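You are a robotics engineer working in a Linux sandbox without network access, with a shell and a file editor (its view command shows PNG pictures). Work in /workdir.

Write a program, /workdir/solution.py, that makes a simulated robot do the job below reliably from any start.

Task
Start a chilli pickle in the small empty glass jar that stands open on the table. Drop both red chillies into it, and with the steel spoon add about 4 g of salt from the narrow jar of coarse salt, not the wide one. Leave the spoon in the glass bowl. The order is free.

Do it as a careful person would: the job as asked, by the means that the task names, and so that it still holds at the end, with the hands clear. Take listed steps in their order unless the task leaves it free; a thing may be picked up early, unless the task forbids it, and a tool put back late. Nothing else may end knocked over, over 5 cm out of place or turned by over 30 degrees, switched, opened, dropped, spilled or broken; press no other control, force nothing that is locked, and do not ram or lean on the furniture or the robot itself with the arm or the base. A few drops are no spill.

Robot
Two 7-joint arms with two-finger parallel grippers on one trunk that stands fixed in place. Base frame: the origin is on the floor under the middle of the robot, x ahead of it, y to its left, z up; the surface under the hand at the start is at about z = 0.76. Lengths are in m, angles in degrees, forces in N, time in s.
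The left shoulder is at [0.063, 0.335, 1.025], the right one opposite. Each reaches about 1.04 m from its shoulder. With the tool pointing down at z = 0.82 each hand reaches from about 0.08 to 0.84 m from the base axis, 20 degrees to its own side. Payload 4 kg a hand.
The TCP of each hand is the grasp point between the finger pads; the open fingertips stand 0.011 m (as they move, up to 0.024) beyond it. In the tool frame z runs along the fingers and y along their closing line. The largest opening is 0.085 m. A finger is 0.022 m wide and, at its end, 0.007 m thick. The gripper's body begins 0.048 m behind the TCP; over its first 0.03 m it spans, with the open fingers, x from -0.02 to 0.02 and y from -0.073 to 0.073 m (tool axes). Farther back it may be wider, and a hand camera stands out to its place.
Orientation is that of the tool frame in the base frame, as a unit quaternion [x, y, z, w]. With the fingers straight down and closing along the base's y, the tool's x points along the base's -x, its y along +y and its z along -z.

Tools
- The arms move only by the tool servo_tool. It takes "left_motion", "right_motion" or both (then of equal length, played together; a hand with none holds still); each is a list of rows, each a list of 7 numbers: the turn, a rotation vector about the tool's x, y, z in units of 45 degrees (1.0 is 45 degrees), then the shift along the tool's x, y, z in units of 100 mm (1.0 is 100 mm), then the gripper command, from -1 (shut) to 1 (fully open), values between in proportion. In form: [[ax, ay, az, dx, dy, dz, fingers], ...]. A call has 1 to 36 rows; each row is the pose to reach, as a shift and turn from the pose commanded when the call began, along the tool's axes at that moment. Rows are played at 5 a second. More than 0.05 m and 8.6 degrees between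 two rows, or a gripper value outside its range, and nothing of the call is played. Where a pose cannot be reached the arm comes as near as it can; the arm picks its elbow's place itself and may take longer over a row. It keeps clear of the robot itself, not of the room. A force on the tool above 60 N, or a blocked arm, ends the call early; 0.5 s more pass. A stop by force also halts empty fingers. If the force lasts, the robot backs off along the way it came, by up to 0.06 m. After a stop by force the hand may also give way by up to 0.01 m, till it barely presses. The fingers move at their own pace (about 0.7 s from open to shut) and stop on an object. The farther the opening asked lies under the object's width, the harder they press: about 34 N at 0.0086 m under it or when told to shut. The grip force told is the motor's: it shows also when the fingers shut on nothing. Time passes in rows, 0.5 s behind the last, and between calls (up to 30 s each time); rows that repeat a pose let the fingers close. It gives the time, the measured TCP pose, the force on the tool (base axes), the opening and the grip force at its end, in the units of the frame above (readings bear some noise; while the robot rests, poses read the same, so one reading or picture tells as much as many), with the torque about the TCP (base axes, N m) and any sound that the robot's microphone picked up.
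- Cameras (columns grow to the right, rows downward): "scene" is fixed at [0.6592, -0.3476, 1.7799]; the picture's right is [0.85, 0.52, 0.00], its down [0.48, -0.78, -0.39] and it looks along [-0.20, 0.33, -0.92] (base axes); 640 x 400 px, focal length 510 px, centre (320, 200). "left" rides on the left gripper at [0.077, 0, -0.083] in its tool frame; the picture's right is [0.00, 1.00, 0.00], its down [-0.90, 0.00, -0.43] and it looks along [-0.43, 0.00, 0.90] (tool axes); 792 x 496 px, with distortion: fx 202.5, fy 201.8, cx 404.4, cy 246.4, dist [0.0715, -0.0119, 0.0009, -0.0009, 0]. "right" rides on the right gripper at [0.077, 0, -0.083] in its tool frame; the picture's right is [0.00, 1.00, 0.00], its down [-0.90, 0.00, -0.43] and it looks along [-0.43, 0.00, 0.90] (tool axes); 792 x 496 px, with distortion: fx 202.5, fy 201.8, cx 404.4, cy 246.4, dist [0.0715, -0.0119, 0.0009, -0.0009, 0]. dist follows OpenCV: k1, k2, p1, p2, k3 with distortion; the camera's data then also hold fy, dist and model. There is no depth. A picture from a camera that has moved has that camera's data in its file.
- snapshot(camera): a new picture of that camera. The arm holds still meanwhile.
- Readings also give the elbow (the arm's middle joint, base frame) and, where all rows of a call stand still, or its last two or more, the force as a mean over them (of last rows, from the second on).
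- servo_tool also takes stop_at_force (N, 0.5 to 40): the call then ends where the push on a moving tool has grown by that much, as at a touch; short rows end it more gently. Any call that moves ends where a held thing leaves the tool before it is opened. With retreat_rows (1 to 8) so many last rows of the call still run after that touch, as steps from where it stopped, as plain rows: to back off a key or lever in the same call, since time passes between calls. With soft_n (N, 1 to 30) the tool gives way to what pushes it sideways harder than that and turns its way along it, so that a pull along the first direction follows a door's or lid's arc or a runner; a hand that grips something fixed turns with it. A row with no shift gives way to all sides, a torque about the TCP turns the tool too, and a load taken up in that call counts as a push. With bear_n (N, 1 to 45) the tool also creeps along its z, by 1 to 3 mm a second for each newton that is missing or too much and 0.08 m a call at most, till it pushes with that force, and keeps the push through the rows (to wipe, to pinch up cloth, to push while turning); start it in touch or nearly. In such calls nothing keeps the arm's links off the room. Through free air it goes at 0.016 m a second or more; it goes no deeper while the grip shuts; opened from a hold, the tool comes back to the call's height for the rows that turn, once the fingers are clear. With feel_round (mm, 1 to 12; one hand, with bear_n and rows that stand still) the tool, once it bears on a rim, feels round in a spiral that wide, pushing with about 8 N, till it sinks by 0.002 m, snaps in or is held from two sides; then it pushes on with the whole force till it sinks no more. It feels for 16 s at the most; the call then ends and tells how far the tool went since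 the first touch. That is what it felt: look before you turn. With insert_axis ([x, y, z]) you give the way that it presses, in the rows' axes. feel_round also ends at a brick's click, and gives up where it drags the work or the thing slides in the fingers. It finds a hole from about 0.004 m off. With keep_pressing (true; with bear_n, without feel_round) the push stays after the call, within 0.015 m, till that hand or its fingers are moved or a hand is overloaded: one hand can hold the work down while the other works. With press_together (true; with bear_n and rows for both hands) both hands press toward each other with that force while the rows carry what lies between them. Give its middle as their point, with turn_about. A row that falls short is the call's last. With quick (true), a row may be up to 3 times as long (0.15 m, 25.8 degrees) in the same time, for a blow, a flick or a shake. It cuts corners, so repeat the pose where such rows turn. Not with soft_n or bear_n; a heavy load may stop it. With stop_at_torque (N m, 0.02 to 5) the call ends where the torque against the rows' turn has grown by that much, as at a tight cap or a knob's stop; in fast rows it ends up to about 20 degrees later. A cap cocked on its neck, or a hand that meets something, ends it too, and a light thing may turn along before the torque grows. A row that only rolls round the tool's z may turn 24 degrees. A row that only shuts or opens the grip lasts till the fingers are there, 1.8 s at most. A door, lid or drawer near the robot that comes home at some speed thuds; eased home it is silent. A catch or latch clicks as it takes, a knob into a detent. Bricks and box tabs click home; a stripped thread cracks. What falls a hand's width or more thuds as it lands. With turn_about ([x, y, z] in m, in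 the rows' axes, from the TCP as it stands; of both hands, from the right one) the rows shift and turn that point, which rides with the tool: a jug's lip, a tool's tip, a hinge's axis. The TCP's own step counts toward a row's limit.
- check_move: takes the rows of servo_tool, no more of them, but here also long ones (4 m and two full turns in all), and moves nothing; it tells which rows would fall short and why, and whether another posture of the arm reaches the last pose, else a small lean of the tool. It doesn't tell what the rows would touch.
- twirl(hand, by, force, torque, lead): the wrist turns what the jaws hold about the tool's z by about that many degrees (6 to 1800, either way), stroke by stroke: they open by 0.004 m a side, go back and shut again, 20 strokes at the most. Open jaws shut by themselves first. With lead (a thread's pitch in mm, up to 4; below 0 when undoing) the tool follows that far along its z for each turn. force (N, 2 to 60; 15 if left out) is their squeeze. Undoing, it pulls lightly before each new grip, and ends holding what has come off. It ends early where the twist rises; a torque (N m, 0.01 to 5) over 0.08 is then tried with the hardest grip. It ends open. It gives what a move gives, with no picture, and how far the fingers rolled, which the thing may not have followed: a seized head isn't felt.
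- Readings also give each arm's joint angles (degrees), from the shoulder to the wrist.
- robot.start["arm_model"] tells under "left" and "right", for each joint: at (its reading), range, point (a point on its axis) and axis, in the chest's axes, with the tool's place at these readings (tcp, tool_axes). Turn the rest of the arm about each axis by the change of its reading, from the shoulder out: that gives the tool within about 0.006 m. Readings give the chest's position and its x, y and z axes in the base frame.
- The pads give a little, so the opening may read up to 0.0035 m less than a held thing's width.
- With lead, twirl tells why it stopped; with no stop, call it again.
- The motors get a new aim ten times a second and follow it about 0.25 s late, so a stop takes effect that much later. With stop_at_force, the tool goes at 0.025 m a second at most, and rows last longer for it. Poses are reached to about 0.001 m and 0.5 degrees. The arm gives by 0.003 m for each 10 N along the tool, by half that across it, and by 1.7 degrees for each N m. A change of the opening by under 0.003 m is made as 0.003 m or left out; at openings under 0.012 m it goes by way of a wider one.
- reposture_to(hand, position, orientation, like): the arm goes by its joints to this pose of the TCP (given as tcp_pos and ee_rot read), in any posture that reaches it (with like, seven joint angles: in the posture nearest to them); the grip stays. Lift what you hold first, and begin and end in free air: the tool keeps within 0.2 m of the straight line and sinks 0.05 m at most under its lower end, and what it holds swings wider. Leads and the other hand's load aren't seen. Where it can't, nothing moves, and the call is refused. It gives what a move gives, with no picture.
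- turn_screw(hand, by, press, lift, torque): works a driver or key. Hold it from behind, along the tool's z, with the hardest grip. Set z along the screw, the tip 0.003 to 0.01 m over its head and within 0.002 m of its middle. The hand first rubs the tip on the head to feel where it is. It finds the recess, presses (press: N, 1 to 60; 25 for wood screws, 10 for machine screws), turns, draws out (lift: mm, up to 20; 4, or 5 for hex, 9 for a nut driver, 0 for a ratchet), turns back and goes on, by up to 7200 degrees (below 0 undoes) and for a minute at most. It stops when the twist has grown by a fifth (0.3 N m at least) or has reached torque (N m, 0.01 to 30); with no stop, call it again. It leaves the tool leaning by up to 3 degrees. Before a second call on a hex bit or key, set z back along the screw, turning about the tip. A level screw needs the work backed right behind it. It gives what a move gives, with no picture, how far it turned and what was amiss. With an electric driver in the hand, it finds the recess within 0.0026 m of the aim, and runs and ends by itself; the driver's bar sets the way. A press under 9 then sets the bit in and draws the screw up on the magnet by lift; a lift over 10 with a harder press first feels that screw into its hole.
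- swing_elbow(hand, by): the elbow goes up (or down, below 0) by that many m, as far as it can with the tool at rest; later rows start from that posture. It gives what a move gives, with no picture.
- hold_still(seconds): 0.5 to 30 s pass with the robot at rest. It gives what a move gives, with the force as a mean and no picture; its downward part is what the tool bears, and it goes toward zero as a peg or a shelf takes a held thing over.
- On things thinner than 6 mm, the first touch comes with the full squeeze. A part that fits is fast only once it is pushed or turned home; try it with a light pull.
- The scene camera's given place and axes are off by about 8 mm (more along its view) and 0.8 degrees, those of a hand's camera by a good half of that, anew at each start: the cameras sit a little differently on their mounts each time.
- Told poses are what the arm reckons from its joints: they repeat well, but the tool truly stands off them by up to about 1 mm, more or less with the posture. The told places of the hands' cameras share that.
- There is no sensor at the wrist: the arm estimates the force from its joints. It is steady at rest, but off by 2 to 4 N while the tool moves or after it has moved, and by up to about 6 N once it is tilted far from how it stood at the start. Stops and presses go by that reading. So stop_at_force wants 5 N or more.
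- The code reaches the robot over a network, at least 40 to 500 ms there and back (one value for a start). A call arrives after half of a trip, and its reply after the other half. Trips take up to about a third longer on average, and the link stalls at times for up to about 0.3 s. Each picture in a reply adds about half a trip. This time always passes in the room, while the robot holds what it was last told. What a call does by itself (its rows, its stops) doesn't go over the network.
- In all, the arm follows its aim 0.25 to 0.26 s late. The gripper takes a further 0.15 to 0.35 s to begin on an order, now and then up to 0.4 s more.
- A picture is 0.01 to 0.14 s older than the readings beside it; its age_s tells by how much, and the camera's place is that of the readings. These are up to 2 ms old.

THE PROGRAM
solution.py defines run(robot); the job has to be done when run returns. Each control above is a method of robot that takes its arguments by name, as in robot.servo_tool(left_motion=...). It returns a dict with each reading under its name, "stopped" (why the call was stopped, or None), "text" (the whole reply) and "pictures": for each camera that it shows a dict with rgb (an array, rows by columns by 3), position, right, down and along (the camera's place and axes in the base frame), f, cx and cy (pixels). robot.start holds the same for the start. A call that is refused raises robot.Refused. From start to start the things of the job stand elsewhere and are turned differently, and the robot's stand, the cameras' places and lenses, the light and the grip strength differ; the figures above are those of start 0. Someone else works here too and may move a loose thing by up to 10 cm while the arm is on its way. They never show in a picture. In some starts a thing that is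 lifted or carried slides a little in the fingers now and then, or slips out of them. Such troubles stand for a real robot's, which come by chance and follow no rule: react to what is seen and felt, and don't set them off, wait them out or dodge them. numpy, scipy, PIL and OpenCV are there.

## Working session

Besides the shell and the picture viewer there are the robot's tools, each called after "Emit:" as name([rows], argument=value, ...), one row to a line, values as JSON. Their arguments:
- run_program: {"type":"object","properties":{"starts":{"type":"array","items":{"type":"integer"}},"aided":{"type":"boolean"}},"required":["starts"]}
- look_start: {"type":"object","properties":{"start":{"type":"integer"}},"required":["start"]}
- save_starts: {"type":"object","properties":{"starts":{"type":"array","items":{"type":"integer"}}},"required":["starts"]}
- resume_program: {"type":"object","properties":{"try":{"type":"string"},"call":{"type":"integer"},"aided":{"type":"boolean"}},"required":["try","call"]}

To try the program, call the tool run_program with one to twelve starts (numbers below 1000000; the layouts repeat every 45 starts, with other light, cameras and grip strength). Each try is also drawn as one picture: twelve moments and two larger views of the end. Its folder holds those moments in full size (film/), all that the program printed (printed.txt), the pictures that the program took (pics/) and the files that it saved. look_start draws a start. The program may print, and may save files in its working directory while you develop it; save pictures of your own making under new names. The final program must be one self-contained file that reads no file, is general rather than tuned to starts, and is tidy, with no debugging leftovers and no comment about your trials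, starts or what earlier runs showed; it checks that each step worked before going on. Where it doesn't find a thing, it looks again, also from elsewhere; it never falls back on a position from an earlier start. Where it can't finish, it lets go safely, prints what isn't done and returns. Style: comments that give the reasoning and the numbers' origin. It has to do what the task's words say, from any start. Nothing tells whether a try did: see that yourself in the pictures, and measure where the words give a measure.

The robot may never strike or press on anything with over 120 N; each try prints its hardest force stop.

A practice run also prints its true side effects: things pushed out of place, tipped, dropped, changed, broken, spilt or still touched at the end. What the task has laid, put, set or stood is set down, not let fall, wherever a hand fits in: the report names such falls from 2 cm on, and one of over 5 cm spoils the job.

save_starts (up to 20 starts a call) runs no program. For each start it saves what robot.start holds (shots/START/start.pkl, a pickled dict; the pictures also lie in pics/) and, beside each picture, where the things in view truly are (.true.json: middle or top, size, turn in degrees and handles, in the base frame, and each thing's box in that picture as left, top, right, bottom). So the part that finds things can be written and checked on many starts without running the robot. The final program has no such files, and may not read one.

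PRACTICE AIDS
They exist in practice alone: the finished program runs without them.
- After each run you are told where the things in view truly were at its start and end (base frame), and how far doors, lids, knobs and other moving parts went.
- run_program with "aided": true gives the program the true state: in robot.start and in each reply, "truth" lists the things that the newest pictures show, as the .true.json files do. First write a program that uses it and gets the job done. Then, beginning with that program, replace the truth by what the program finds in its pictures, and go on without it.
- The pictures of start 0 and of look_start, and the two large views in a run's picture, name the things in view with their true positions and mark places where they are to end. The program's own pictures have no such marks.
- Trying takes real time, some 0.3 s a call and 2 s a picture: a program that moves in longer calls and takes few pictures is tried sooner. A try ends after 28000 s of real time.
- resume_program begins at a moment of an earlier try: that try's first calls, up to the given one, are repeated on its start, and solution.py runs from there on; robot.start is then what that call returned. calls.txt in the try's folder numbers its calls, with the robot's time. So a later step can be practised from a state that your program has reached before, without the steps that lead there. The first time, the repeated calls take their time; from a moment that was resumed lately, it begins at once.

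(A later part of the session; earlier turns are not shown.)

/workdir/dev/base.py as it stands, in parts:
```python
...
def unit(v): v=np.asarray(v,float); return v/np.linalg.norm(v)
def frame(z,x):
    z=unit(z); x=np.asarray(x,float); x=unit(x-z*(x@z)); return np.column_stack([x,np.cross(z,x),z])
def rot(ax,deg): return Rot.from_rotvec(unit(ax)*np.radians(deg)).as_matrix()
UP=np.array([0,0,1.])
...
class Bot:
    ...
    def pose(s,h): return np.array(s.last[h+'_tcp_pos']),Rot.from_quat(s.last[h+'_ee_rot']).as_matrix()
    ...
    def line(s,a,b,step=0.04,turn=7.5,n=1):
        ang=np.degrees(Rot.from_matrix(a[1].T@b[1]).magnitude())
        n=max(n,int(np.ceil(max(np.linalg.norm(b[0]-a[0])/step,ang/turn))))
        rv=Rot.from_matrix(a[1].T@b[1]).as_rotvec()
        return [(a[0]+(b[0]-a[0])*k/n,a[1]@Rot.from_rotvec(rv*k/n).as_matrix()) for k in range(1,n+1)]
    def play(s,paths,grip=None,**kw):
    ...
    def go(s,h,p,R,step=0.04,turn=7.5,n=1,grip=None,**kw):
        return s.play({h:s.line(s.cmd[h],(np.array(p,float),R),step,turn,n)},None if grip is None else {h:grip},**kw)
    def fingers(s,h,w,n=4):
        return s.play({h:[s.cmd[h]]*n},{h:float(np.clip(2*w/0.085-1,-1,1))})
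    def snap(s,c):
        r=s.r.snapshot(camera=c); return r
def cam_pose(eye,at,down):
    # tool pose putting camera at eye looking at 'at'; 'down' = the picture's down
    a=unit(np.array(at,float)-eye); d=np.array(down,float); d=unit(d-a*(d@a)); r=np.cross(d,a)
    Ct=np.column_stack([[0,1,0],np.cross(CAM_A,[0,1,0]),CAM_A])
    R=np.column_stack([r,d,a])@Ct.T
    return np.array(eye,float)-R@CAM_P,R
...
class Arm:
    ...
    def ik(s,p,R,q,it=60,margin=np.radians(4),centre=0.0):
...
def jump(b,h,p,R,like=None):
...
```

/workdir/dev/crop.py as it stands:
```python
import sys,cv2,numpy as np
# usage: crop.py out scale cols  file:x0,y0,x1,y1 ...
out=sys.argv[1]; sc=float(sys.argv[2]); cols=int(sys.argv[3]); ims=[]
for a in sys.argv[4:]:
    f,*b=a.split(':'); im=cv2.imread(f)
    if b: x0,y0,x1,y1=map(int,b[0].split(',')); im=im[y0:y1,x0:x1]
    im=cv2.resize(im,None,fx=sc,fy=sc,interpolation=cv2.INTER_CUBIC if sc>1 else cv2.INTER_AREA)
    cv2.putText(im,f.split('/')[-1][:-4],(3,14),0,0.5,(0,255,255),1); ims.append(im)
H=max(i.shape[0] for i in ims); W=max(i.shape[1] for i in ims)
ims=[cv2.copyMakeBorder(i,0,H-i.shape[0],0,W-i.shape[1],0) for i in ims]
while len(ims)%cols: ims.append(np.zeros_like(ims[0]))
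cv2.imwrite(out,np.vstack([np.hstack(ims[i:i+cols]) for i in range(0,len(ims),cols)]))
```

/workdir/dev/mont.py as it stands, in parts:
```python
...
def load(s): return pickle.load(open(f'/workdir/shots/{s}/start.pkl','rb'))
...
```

Emit:
run_program(starts=[0], aided=true)

```text
start 0: the program ran to its end; ended at 25 s after 15 calls; force stops 0; side effects: none; picture: runs/004_start0/film.png
truly, at the start (base frame, m): chilli middle [0.407, -0.336, 0.763], turned -3.0 degrees; empty jar middle [0.629, -0.146, 0.819], turned -7.0 degrees; chilli middle [0.33, -0.187, 0.764], turned 115.0 degrees; spoon middle [0.683, 0.11, 0.8], turned 13.0 degrees; salt jar middle [0.82, 0.041, 0.821], turned 2.0 degrees; glass bowl middle [0.638, 0.108, 0.787], turned -90.0 degrees; candle middle [0.49, 0.115, 0.782], turned -90.0 degrees; ginger slice middle [0.504, -0.003, 0.773], turned -170.0 degrees; ginger slice middle [0.502, -0.002, 0.768], turned -90.0 degrees; chilli middle [0.509, -0.253, 0.764], turned -90.0 degrees; ginger slice middle [0.499, -0.031, 0.768], turned -20.0 degrees; chilli middle [0.509, -0.323, 0.763], turned -95.0 degrees; white saucer middle [0.515, -0.02, 0.769], turned -90.0 degrees; ginger slice middle [0.533, -0.01, 0.768], turned 120.0 degrees; turmeric slice middle [0.497, -0.164, 0.767], turned 50.0 degrees; turmeric slice middle [0.519, -0.147, 0.773], turned -170.0 degrees
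truly, at the end (base frame, m): chilli middle [0.407, -0.336, 0.763], turned -3.0 degrees; empty jar middle [0.648, -0.224, 0.819], turned -4.0 degrees; spoon middle [0.683, 0.11, 0.8], turned 13.0 degrees; salt jar middle [0.82, 0.041, 0.821], turned 2.0 degrees; glass bowl middle [0.638, 0.108, 0.787], turned -90.0 degrees; turmeric slice middle [0.519, -0.147, 0.773], turned -170.0 degrees; turmeric slice middle [0.526, -0.172, 0.769], turned -20.0 degrees; turmeric slice middle [0.517, -0.15, 0.768], turned -90.0 degrees; blue saucer middle [0.515, -0.155, 0.769], turned -90.0 degrees; turmeric slice middle [0.497, -0.164, 0.767], turned 50.0 degrees; turmeric slice middle [0.502, -0.13, 0.768], turned 120.0 degrees; chilli middle [0.509, -0.253, 0.764], turned -90.0 degrees; ginger slice middle [0.527, -0.041, 0.767], turned 50.0 degrees; ginger slice middle [0.499, -0.031, 0.768], turned -20.0 degrees; white saucer middle [0.515, -0.02, 0.769], turned -90.0 degrees; chilli middle [0.509, -0.323, 0.763], turned -95.0 degrees
jump left [0.73  0.068 0.97 ] [ 34.  36.  17.  93. -44.   5.  34.] 0.0
   got 6.4 [33.8, 35.5, 16.4, 93.6, -46.3, 5.2, 36.9] [ 0.0001  0.0003 -0.    ] None
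[0.73045607 0.06786318 0.96981091] [ 0.7161     -0.21483    -0.66411509] 10.964097261428833 [33.8, 35.5, 16.4, 93.6, -46.3, 5.2, 36.9]
[0.78093248 0.05064432 0.89131809] [ 0.51784695 -0.12548751 -0.84621949] 1.9402525424957275 [38.5, 53.8, 34.0, 65.5, -36.4, 37.1, 16.6]
[0.80854989 0.04373126 0.879897  ] [ 0.57364643 -0.17709224 -0.79973002] 1.3380603790283203 [35.1, 55.4, 29.2, 65.2, -40.0, 30.0, 20.4]
[0.73963604 0.06510919 0.92115493] [ 0.76780952 -0.23034286 -0.59783836] 2.586597442626953 [19.2, 41.3, -6.8, 97.7, -36.0, -15.2, 34.3]
jump right [ 0.539 -0.173  0.965] [139. -40.  96. 134. -65. -47.  76.] 0.0003
   got 21.5 [140.1, -37.3, 99.0, 134.5, -63.6, -44.2, 73.8] [-0.0002 -0.     -0.0007] None
[ 0.53945607 -0.17286318  0.96531091] [ 0.7161      0.21483    -0.66411509] 12.557929992675781 [140.1, -37.3, 99.0, 134.5, -63.6, -44.2, 73.8]
[ 0.59705421 -0.15558374  0.89480749] [ 0.41566398  0.12469919 -0.90092928] 3.640270709991455 [153.7, -50.5, 107.8, 106.4, -102.0, -51.1, 118.1]
[ 0.54863604 -0.17010919  0.91665493] [ 0.76780952  0.23034286 -0.59783836] 3.863255023956299 [146.9, -54.3, 103.0, 140.5, -44.2, -63.8, 64.6]
```

```bash
cd /workdir; P=runs/004_start0/pics; ls $P | grep png; python3 dev/crop.py view/a.png 1.5 4 $(for f in $(ls $P/*.png | grep -v 000_); do echo $f:250,50,560,400; done)
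```

```text
000_left.png
000_right.png
000_scene.png
003_left.png
005_left.png
007_left.png
009_left.png
014_right.png
016_right.png
018_right.png
```

View /workdir/view/a.png

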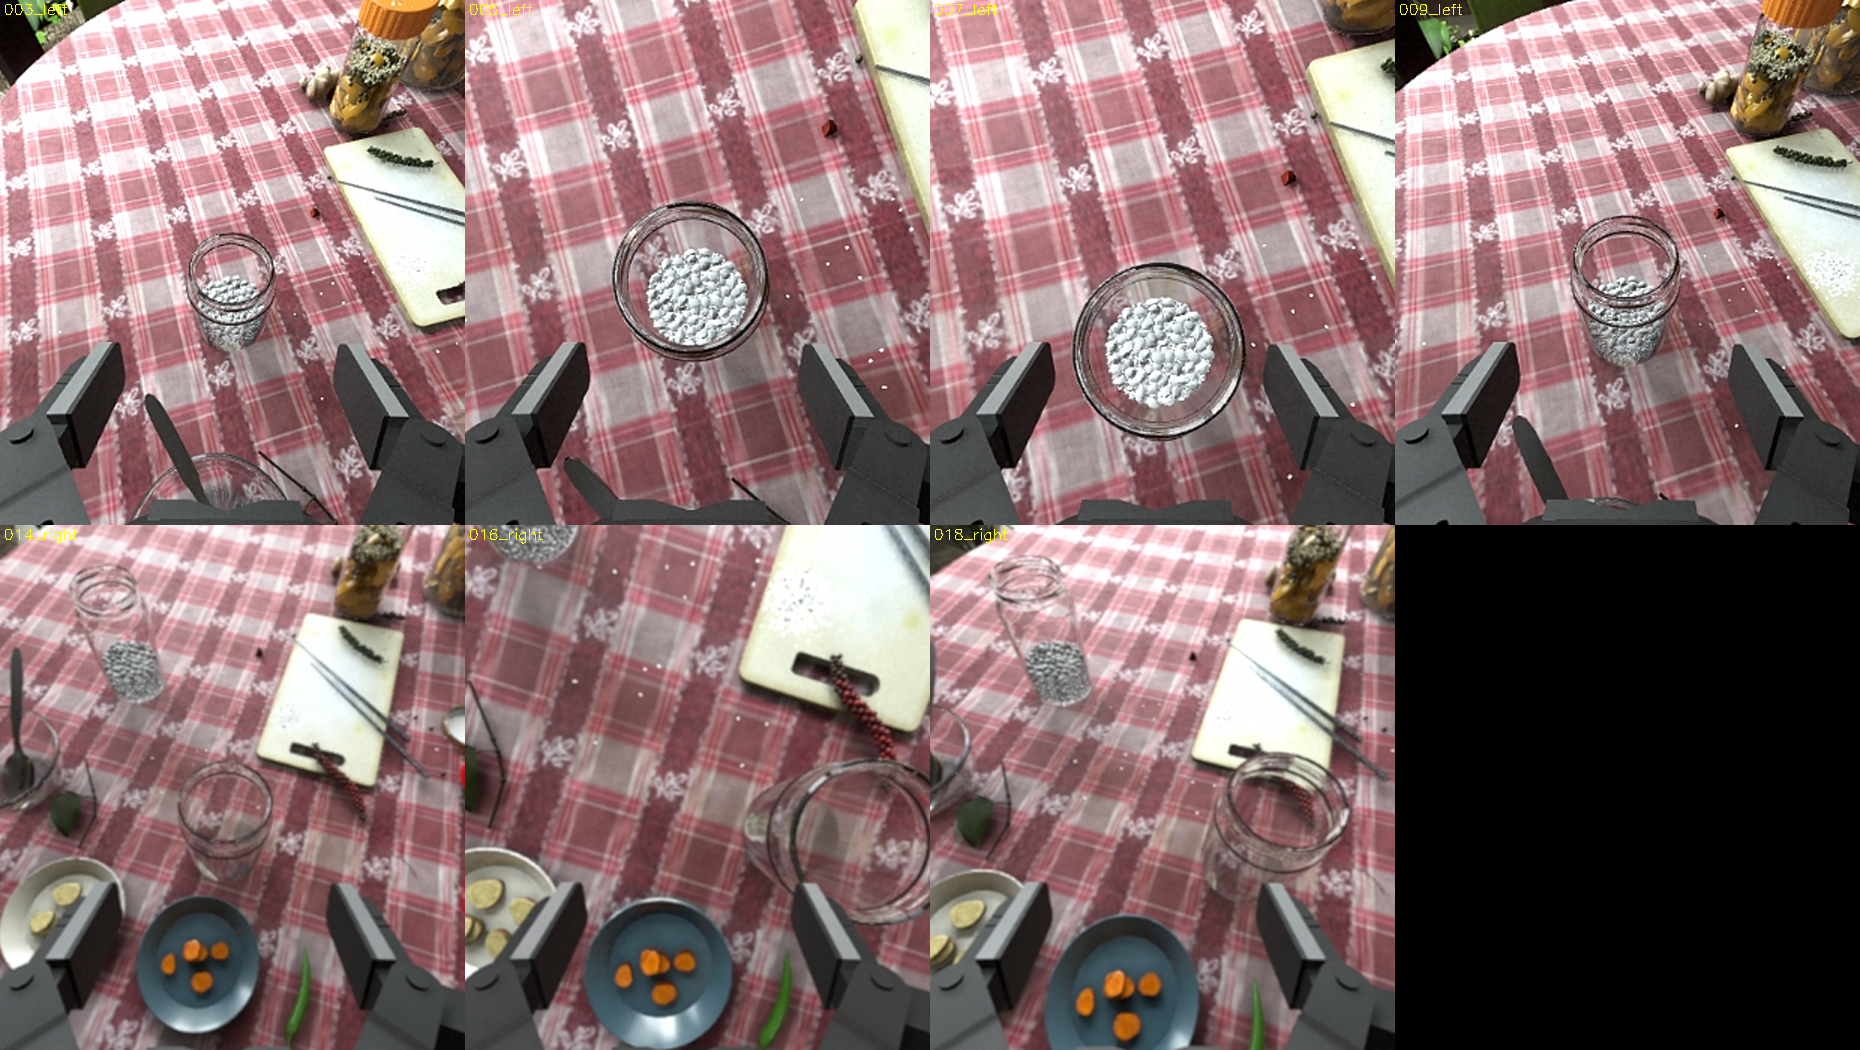

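```bash
cd /workdir; P=runs/004_start0/pics; python3 dev/crop.py view/a.png 7 2 $P/007_left.png:340,218,470,348 $P/009_left.png:340,180,470,310; cat $P/007_left.json; cat $P/009_left.json
```

```text
{"position": [0.8198, 0.0416, 0.9924], "right": [-0.2881, -0.9576, 0.0097], "down": [-0.9393, 0.2806, -0.1977], "along": [0.1866, -0.066, -0.9802], "f": 202.5, "cx": 404.4, "cy": 246.4, "fy": 201.8, "dist": [0.0715, -0.0119, 0.0009, -0.0009, 0], "model": "radial", "age_s": 0.053}{"position": [0.7199, 0.0704, 1.0324], "right": [-0.288, -0.9576, -0.0025], "down": [-0.8453, 0.2554, -0.4694], "along": [0.4502, -0.1331, -0.8829], "f": 202.5, "cx": 404.4, "cy": 246.4, "fy": 201.8, "dist": [0.0715, -0.0119, 0.0009, -0.0009, 0], "model": "radial", "age_s": 0.047}
```

View /workdir/view/a.png

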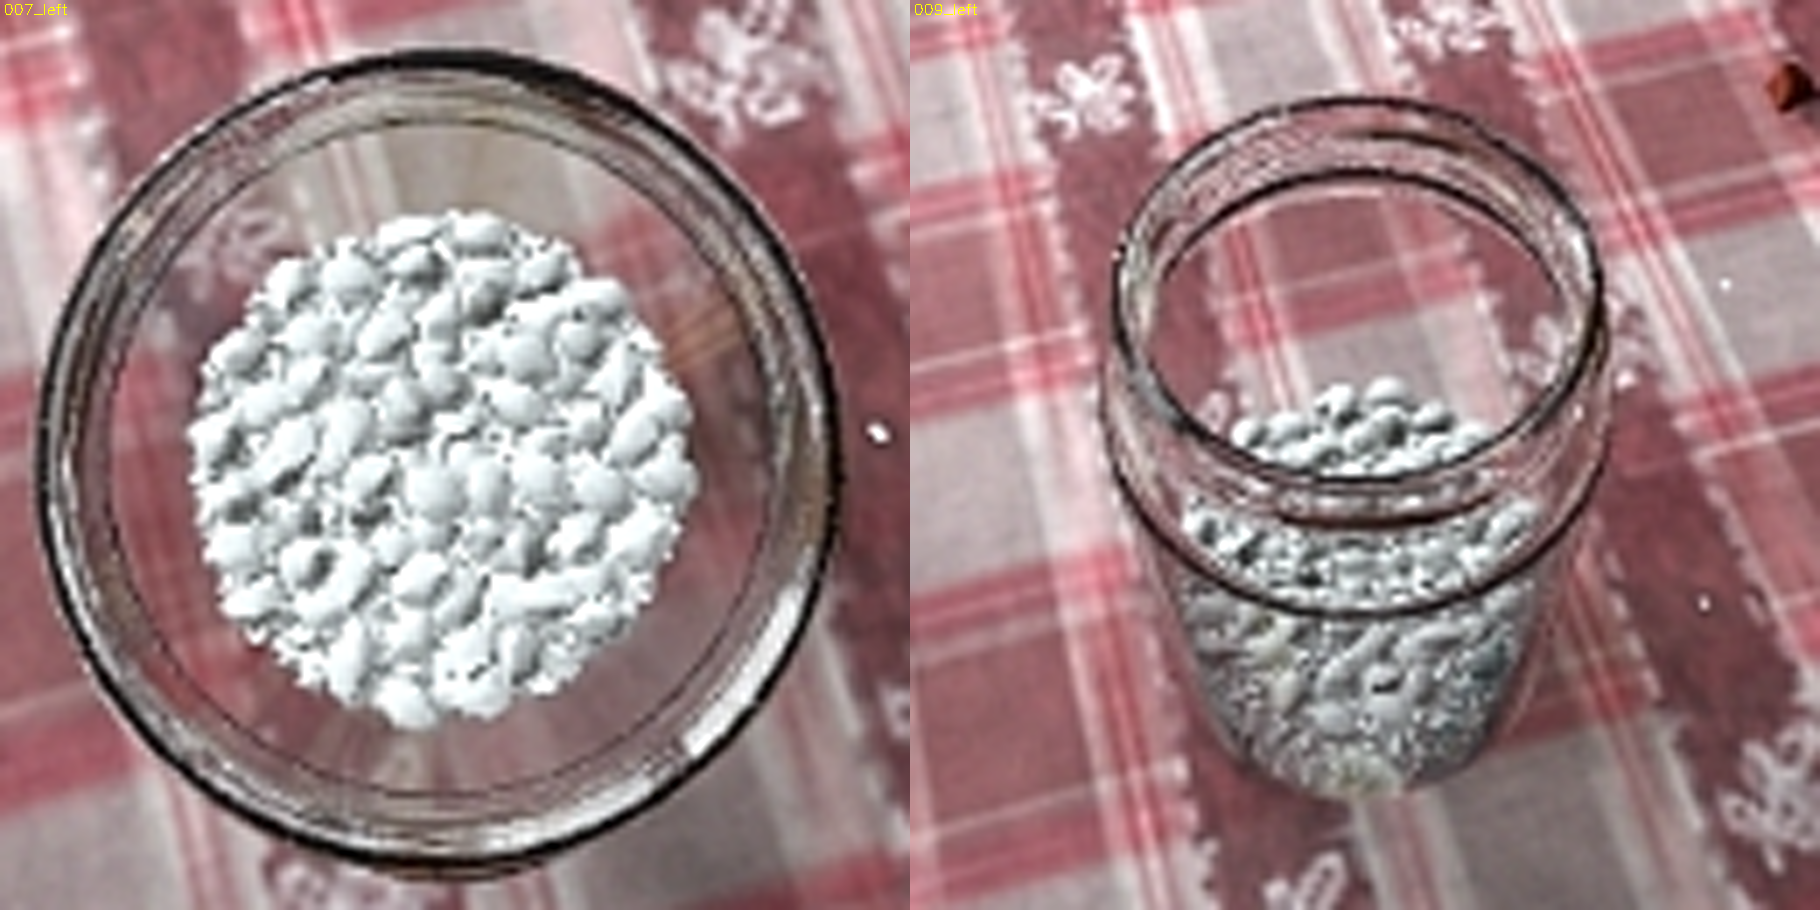

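```bash
cd /workdir; cp dev/base.py solution.py; cat >> solution.py <<'E'
def run(robot):
    b=Bot(robot)
    T={t['name']:t for t in robot.start['truth']}
    sp=np.array(T['spoon']['centre']); yaw=np.radians(T['spoon']['yaw']); tl=np.radians(25)
    u=np.array([np.cos(yaw)*np.cos(tl),np.sin(yaw)*np.cos(tl),np.sin(tl)])
    n=unit(UP-u*(u@UP))
    R=frame(-n,u); g=sp+u*0.036+n*0.018
    jump(b,'left',g+n*0.12,R); b.snap('left')
    b.go('left',g+n*0.04,R,grip=-0.1); b.snap('left')
    b.go('left',g,R,step=0.01); b.snap('left')
    b.fingers('left',0); print(b.last['left_gripper_width'],b.last['left_finger_force']); b.snap('left')
    b.go('left',g+UP*0.12,R,step=0.02); print(b.last['left_gripper_width']); 
    R2=frame([0,0,-1],[0,-1,0]); P=np.array([0.62,0.0,0.97])
    b.go('left',P,R2);  b.snap('left'); print(b.last['left_joint angles'],b.last['left_gripper_width'])
    def view(h,eye,at,down,j=False):
        p,R=cam_pose(np.array(eye),at,down)
        (jump(b,h,p,R) if j else b.go(h,p,R)); print(p,R[:,2],b.last[h+'_joint angles'])
        r=b.snap(h)
    view('right',P+[0,-0.3,0.06],P+[0,0,-0.05],[0,0,-1],True)
    R3=frame([0,0,-1],[-1,0,0]); b.go('left',P,R3); b.snap('right')
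    view('right',P+[0.04,-0.17,0.0],P+[0.04,0,-0.024],[0,0,-1])
    view('right',P+[0.04,-0.15,0.1],P+[0.04,0,-0.024],[0,0,-1])
    view('right',P+[0.1,-0.13,-0.02],P+[0.1,0,-0.024],[0,0,-1])
    view('right',P+[0.0,-0.2,0.1],P+[0.0,0,0.08],[0,0,-1])
    b.snap('scene')
E
```

```text
(no output)
```

Emit:
run_program(starts=[2], aided=true)

```text
start 2: the program ran to its end; ended at 51 s after 24 calls; force stops 0; side effects: spoon is still touched; picture: runs/005_start2/film.png
truly, at the start (base frame, m): chilli middle [0.373, -0.046, 0.763], turned -18.0 degrees; empty jar middle [0.686, -0.063, 0.819], turned 106.0 degrees; chilli middle [0.266, -0.33, 0.764], turned -121.0 degrees; spoon middle [0.683, 0.11, 0.8], turned 13.0 degrees; salt jar middle [0.926, 0.122, 0.821], turned 40.0 degrees; glass bowl middle [0.638, 0.108, 0.787], turned -90.0 degrees; candle middle [0.49, 0.115, 0.782], turned -90.0 degrees; turmeric slice middle [0.519, -0.147, 0.773], turned -170.0 degrees; turmeric slice middle [0.497, -0.164, 0.767], turned 50.0 degrees; turmeric slice middle [0.502, -0.13, 0.768], turned 120.0 degrees; turmeric slice middle [0.517, -0.15, 0.768], turned -90.0 degrees; ginger slice middle [0.504, -0.002, 0.773], turned -170.0 degrees; blue saucer middle [0.515, -0.155, 0.769], turned -90.0 degrees; turmeric slice middle [0.526, -0.172, 0.769], turned -20.0 degrees; ginger slice middle [0.502, -0.002, 0.768], turned -90.0 degrees; chilli middle [0.509, -0.253, 0.764], turned -90.0 degrees
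truly, at the end (base frame, m): chilli middle [0.373, -0.046, 0.763], turned -18.0 degrees; empty jar middle [0.69, -0.05, 0.819], turned 108.0 degrees; chilli middle [0.266, -0.33, 0.764], turned -121.0 degrees; spoon middle [0.656, 0.0, 0.95], turned 180.0 degrees; salt jar middle [0.926, 0.122, 0.821], turned 40.0 degrees; glass bowl middle [0.638, 0.108, 0.787], turned -90.0 degrees; leafy twig middle [0.634, 0.032, 0.766], turned -90.0 degrees; ginger slice middle [0.533, -0.01, 0.768], turned 120.0 degrees; ginger slice middle [0.527, -0.041, 0.767], turned 50.0 degrees; ginger slice middle [0.504, -0.002, 0.773], turned -170.0 degrees; white saucer middle [0.515, -0.02, 0.769], turned -90.0 degrees; ginger slice middle [0.502, -0.002, 0.768], turned -90.0 degrees; ginger slice middle [0.499, -0.031, 0.768], turned -20.0 degrees; candle middle [0.49, 0.115, 0.782], turned -90.0 degrees; turmeric slice middle [0.519, -0.147, 0.773], turned -170.0 degrees; turmeric slice middle [0.502, -0.13, 0.768], turned 120.0 degrees
jump left [0.658 0.104 0.94 ] [ 28.  37.  -0.  79.  23.  47. -55.] 0.0
   got 10.8 [29.3, 37.1, 1.6, 79.3, 21.3, 46.5, -53.2] [ 0.0001  0.0001 -0.0001] None
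0.0129 29.0
0.0129
[22.1, 55.3, -29.9, 36.6, 24.0, 91.6, 50.6] 0.0129
jump right [ 0.62  -0.21   0.961] [-46.  90. -69.  71. -22.  70. 114.] 0.0001
   got 36.0 [-30.3, 71.9, -23.7, 71.4, 117.5, -91.6, -43.5] [-0.0001 -0.0004 -0.0001] None
[ 0.62       -0.20990233  0.96144046] [0.         0.99525595 0.09729125] [-30.3, 71.9, -23.7, 71.4, 117.5, -91.6, -43.5]
[ 0.66       -0.06753216  0.92185084] [0.         0.95274739 0.30376373] [-16.1, 86.8, -30.0, 60.5, 107.9, -88.2, -39.5]
[ 0.66       -0.08786183  0.97535938] [ 0.          0.97088441 -0.23954846] [-14.9, 60.1, -19.2, 70.0, 117.6, -75.6, -55.2]
short right 0.0088 3.7 stopped in row 6 (right hand): the arm was blocked (hand on something outside); the commanded pose is now the measured one , -230.0]
the right wrist leant on something, up to 24 N
chest position: [0.0001, 0.0002, 1.0247]
chest axes: [[1.0, 0.0, 0.0], [0.0, 1.0, 0.0], [0.0, 0.0, 1.0]]
stops so far: 1
stopped in row 6 (right hand): the arm was blocked (hand on something outside); the commanded pose is now the measured one
[ 0.72       -0.02288441  0.91333597] [0.         0.91384959 0.40605287] [-7.9, 94.6, -31.6, 38.5, 104.8, -90.2, -50.2]
[ 0.62       -0.09566312  1.02604758] [0.         0.93963936 0.34216643] [-22.9, 73.4, -32.5, 78.0, 105.5, -87.2, -37.2]
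```

```bash
cd /workdir; P=runs/005_start2/pics; ls $P | grep png; python3 dev/crop.py view/a.png 0.8 3 $(ls $P/*.png | grep -v 000_)
```

```text
000_left.png
000_right.png
000_scene.png
003_left.png
005_left.png
007_left.png
010_left.png
014_left.png
017_right.png
019_right.png
022_right.png
024_right.png
027_right.png
029_right.png
030_scene.png
```

View /workdir/view/a.png

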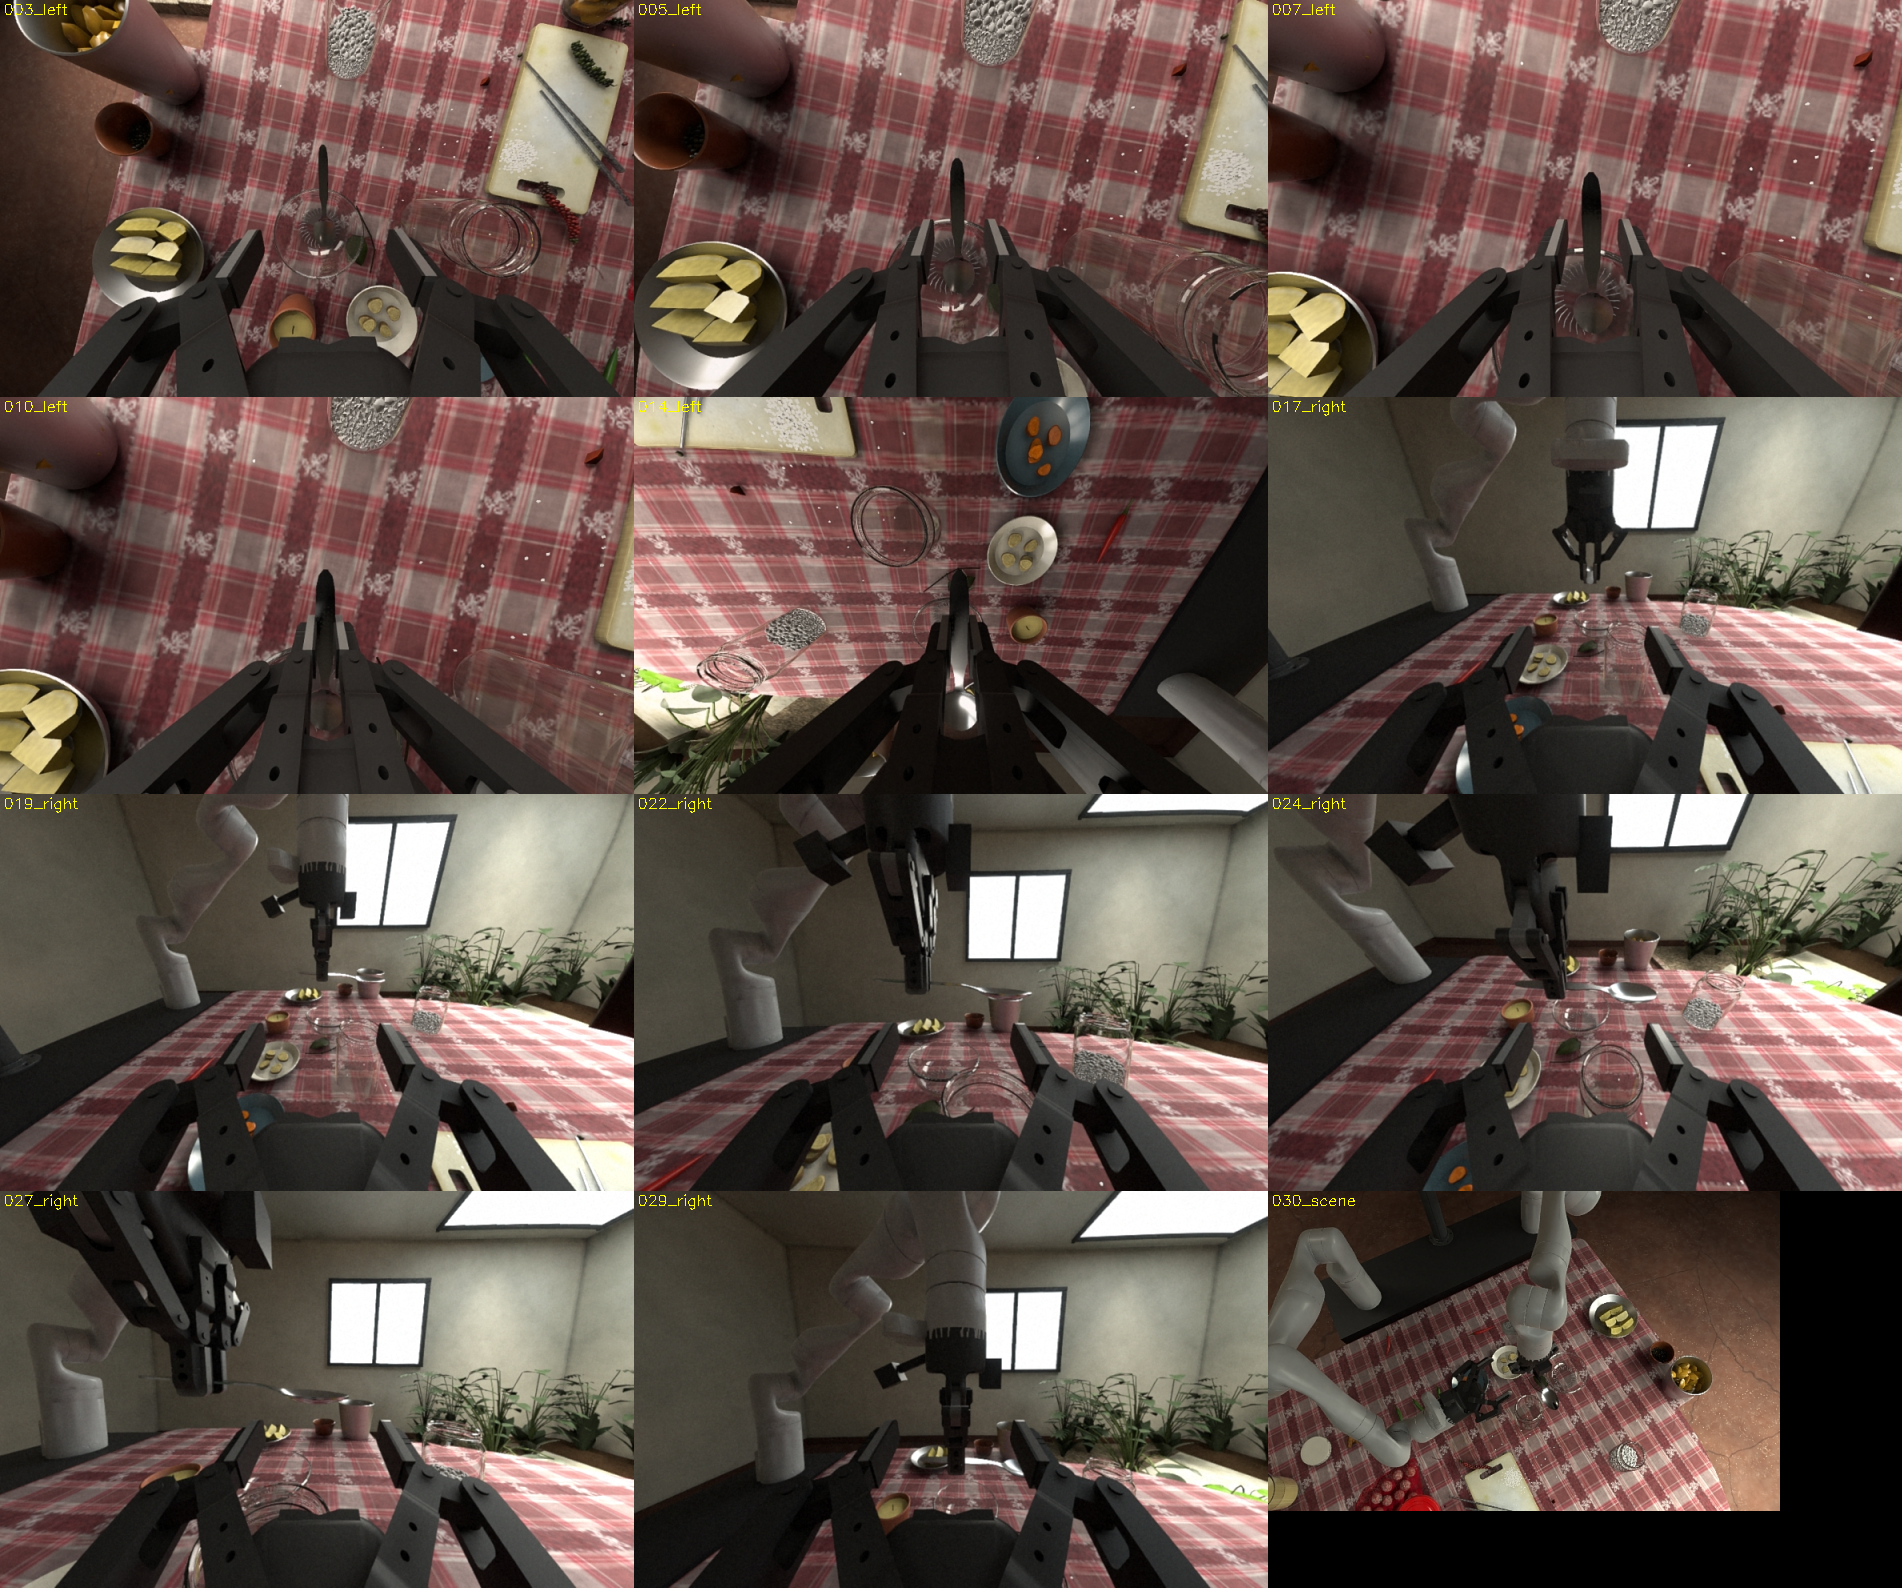

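```bash
cd /workdir; cat > dev/cam.py <<'E'
import numpy as np,cv2,json
class Cam:
    def __init__(s,d):
        s.p=np.array(d['position'],float); s.R=np.array([d['right'],d['down'],d['along']],float)
        s.fx=d['f']; s.fy=d.get('fy',d['f']); s.cx=d['cx']; s.cy=d['cy']; s.dist=np.array(d.get('dist',np.zeros(5)),float)
        s.rgb=d.get('rgb')
    def proj(s,P):
        c=(np.asarray(P)-s.p)@s.R.T; z=np.maximum(c[...,2],1e-3); x=c[...,0]/z; y=c[...,1]/z; r=np.minimum(x*x+y*y,6.5); k1,k2,p1,p2,_=s.dist
        g=1+k1*r+k2*r*r
        return np.stack([s.fx*(x*g+2*p1*x*y+p2*(r+2*x*x))+s.cx-0.5,s.fy*(y*g+p1*(r+2*y*y)+2*p2*x*y)+s.cy-0.5],-1)
    def warp(s,o,ex,ey,nx,ny,img=None,interp=cv2.INTER_CUBIC):
        P=np.asarray(o)+np.arange(nx)[None,:,None]*np.asarray(ex)+np.arange(ny)[:,None,None]*np.asarray(ey)
        uv=s.proj(P).astype(np.float32)
        return cv2.remap(s.rgb if img is None else img,uv[...,0],uv[...,1],interp)
def loadcam(f):
    d=json.load(open(f[:-4]+'.json')); d['rgb']=cv2.imread(f)[:,:,::-1].copy(); return Cam(d)
E
python3 - <<'E'
import sys; sys.path.insert(0,'dev')
from cam import *
P='runs/005_start2/pics/'
out=[]
def grid(im,x0,z0,s,step):
    im=im.copy()
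    for x in np.arange(np.ceil(x0/step)*step,x0+s*im.shape[1],step):
        c=int((x-x0)/s); cv2.line(im,(c,0),(c,8),(255,255,0),1); cv2.putText(im,f'{x*1000:.0f}',(c,20),0,0.4,(255,255,0),1)
        for z in np.arange(np.floor(z0/step)*step,z0-s*im.shape[0],-step): cv2.circle(im,(c,int((z0-z)/s)),1,(0,255,0),-1)
    for z in np.arange(np.floor(z0/step)*step,z0-s*im.shape[0],-step):
        cv2.putText(im,f'{z*1000:.0f}',(0,int((z0-z)/s)),0,0.4,(255,255,0),1)
    return im
for f in ['027','022']:
    c=loadcam(P+f+'_right.png'); s=0.0002
    im=c.warp([0.62-0.06,0,0.97+0.0],[s,0,0],[0,0,-s],1000,230); im=(255*(im/255.)**0.7).astype(np.uint8); out.append(grid(im,-0.06,0,s,0.01))
c=loadcam(P+'024_right.png'); im=c.warp([0.62-0.06,0.025,0.97-0.022],[s,0,0],[0,-s,0],1000,250); out.append(grid(im,-0.06,0.025,s,0.01))
A=np.vstack(out)
c=loadcam(P+'029_right.png'); s=0.0004
im=c.warp([0.62-0.14,0,0.97+0.24],[s,0,0],[0,0,-s],560,710); im=(255*(im/255.)**0.6).astype(np.uint8)
cv2.imwrite('view/a.png',np.hstack([A,grid(im,-0.14,0.24,s,0.02)])[:,:,::-1])
E
```

```text
(no output)
```

View /workdir/view/a.png

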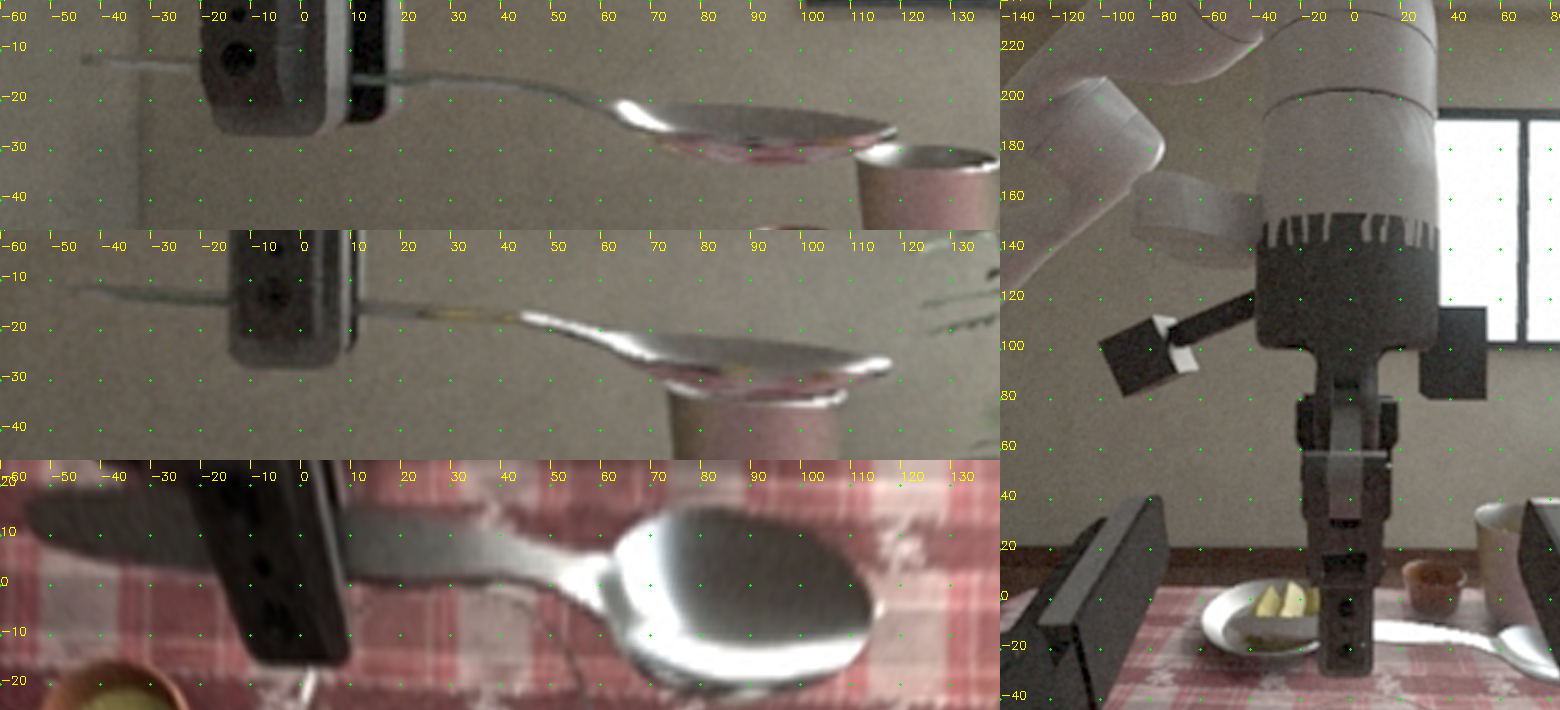

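```bash
cd /workdir
cat > dev/exp1.py <<'E'
def polar(az,pitch):
    az,pitch=np.radians([az,pitch]); return np.array([np.cos(az)*np.cos(pitch),np.sin(az)*np.cos(pitch),-np.sin(pitch)])
NAT={'left':[15,40,0,80,0,50,-30],'right':[-15,40,0,80,0,50,-30]}
def jump2(b,h,p,R):
    arm=Arm(pickle.load(open('/workdir/shots/0/start.pkl','rb')),h); best=None
    for j7 in (-120,-40,40,120):
        q=np.radians(NAT[h]); q[6]=np.radians(j7)
        q1,e=arm.ik(p,R,q,it=100,centre=0.3)
        c=e*1000+abs(q1[6])*0.2+abs(q1[2])+abs(q1[4])*.3
        if best is None or c<best[0]: best=(c,q1,e)
    print('jump',h,np.round(p,3),np.degrees(best[1]).round(),round(best[2],4))
    b.last=b.r.reposture_to(hand=h,position=[*map(float,p)],orientation=[*map(float,Rot.from_matrix(R).as_quat())],like=[*map(float,np.degrees(best[1]))])
    b.cmd[h]=(np.array(p),R); print('   got',b.last['time_s'],b.last[h+'_joint angles'],np.round(b.pose(h)[0]-p,4),b.last['stopped'])
def tr(b,c,*names):
    r=b.snap(c); T={t['name']:t for t in r['truth']}
    for n in names: print(n,T.get(n))
    return T
def st(b,h,tag=''): print(tag,b.last['time_s'],h,b.last[h+'_tcp_pos'],b.last[h+'_joint angles'],b.last[h+'_gripper_width'],b.last[h+'_finger_force'],b.last[h+'_contact_force'])
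E
cat dev/base.py dev/exp1.py > solution.py; cat >> solution.py <<'E'
def run(robot):
    b=Bot(robot)
    T={t['name']:t for t in robot.start['truth']}
    sp=np.array(T['spoon']['centre']); yaw=T['spoon']['yaw']; bowl=np.array(T['glass bowl']['centre'])
    u=polar(yaw,-25); n=unit(UP-u*(u@UP))
    lean=polar(yaw,70)
    R=frame(lean,u); g=sp+u*0.055+n*0.004-lean*0.014
    jump2(b,'left',g-lean*0.12,R)
    b.go('left',g-lean*0.03,R,grip=-0.2); b.go('left',g,R,step=0.01)
    b.fingers('left',0); st(b,'left')
    g2=g+UP*0.012; path=b.line(b.cmd['left'],(g2,R),step=0.006)
    for a in np.linspace(0,-150,26)[1:]:
        Q=rot(UP,a); path.append((bowl+Q@(g2-bowl),Q@R))
    path+=b.line(path[-1],(path[-1][0]-UP*0.011,path[-1][1]),step=0.004)
    b.play({'left':path}); st(b,'left')
    b.fingers('left',0.035); p,R=b.cmd['left']; b.go('left',p-R[:,2]*0.05+UP*0.05,R)
    T=tr(b,'left','spoon','glass bowl')
    sp=np.array(T['spoon']['centre']); yaw=T['spoon']['yaw']
    salt=np.array({t['name']:t for t in robot.start['truth']}['salt jar']['centre'])
    az=np.degrees(np.arctan2(salt[1]-0.335,salt[0]-0.063))
    zl=polar(az,18); Rl=frame(zl,UP)
    b.go('left',[0.6,0.3,1.05],R,grip=1)
    jump2(b,'left',salt-zl*0.2+UP*0.16,Rl)
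    u=polar(yaw,-T['spoon']['tilt']); n=unit(UP-u*(u@UP))
    end=sp+u*0.084+n*0.0065
    z=-polar(yaw,-T['spoon']['tilt']-3.5); R=frame(z,UP)
    jump2(b,'right',end-z*0.1+UP*0.08,R)
    b.go('right',end-z*0.05,R,grip=-0.2); b.snap('right'); b.go('right',end,R,step=0.012)
    b.fingers('right',0); st(b,'right'); tr(b,'right','spoon')
    b.go('right',end+UP*0.1,R,step=0.02)
    b.go('right',[0.55,-0.13,1.05],frame(polar(90,30),UP)); st(b,'right')
    T=tr(b,'left','salt jar'); salt=np.array(T['salt jar']['centre'])
    g=np.array([salt[0],salt[1],0.845])
    b.go('left',g-polar(az,0)*0.075+UP*0.02,Rl); T=tr(b,'left','salt jar'); salt=np.array(T['salt jar']['centre'])
    g=np.array([salt[0],salt[1],0.845])
    b.go('left',g,Rl,step=0.012); st(b,'left'); b.fingers('left',0); st(b,'left'); tr(b,'left','salt jar')
    b.go('left',g+UP*0.13,Rl,step=0.02); st(b,'left'); tr(b,'left','salt jar')
    R=frame(polar(-45,50),UP); b.go('left',[0.6,0.18,0.98],R,step=0.025,turn=5); st(b,'left')
    R=frame(polar(-90,18+55),polar(-90,0)); b.go('left',[0.55,0.15,0.96],R,step=0.025,turn=5); st(b,'left'); tr(b,'left','salt jar'); tr(b,'right','spoon')
E
```

```text
(no output)
```

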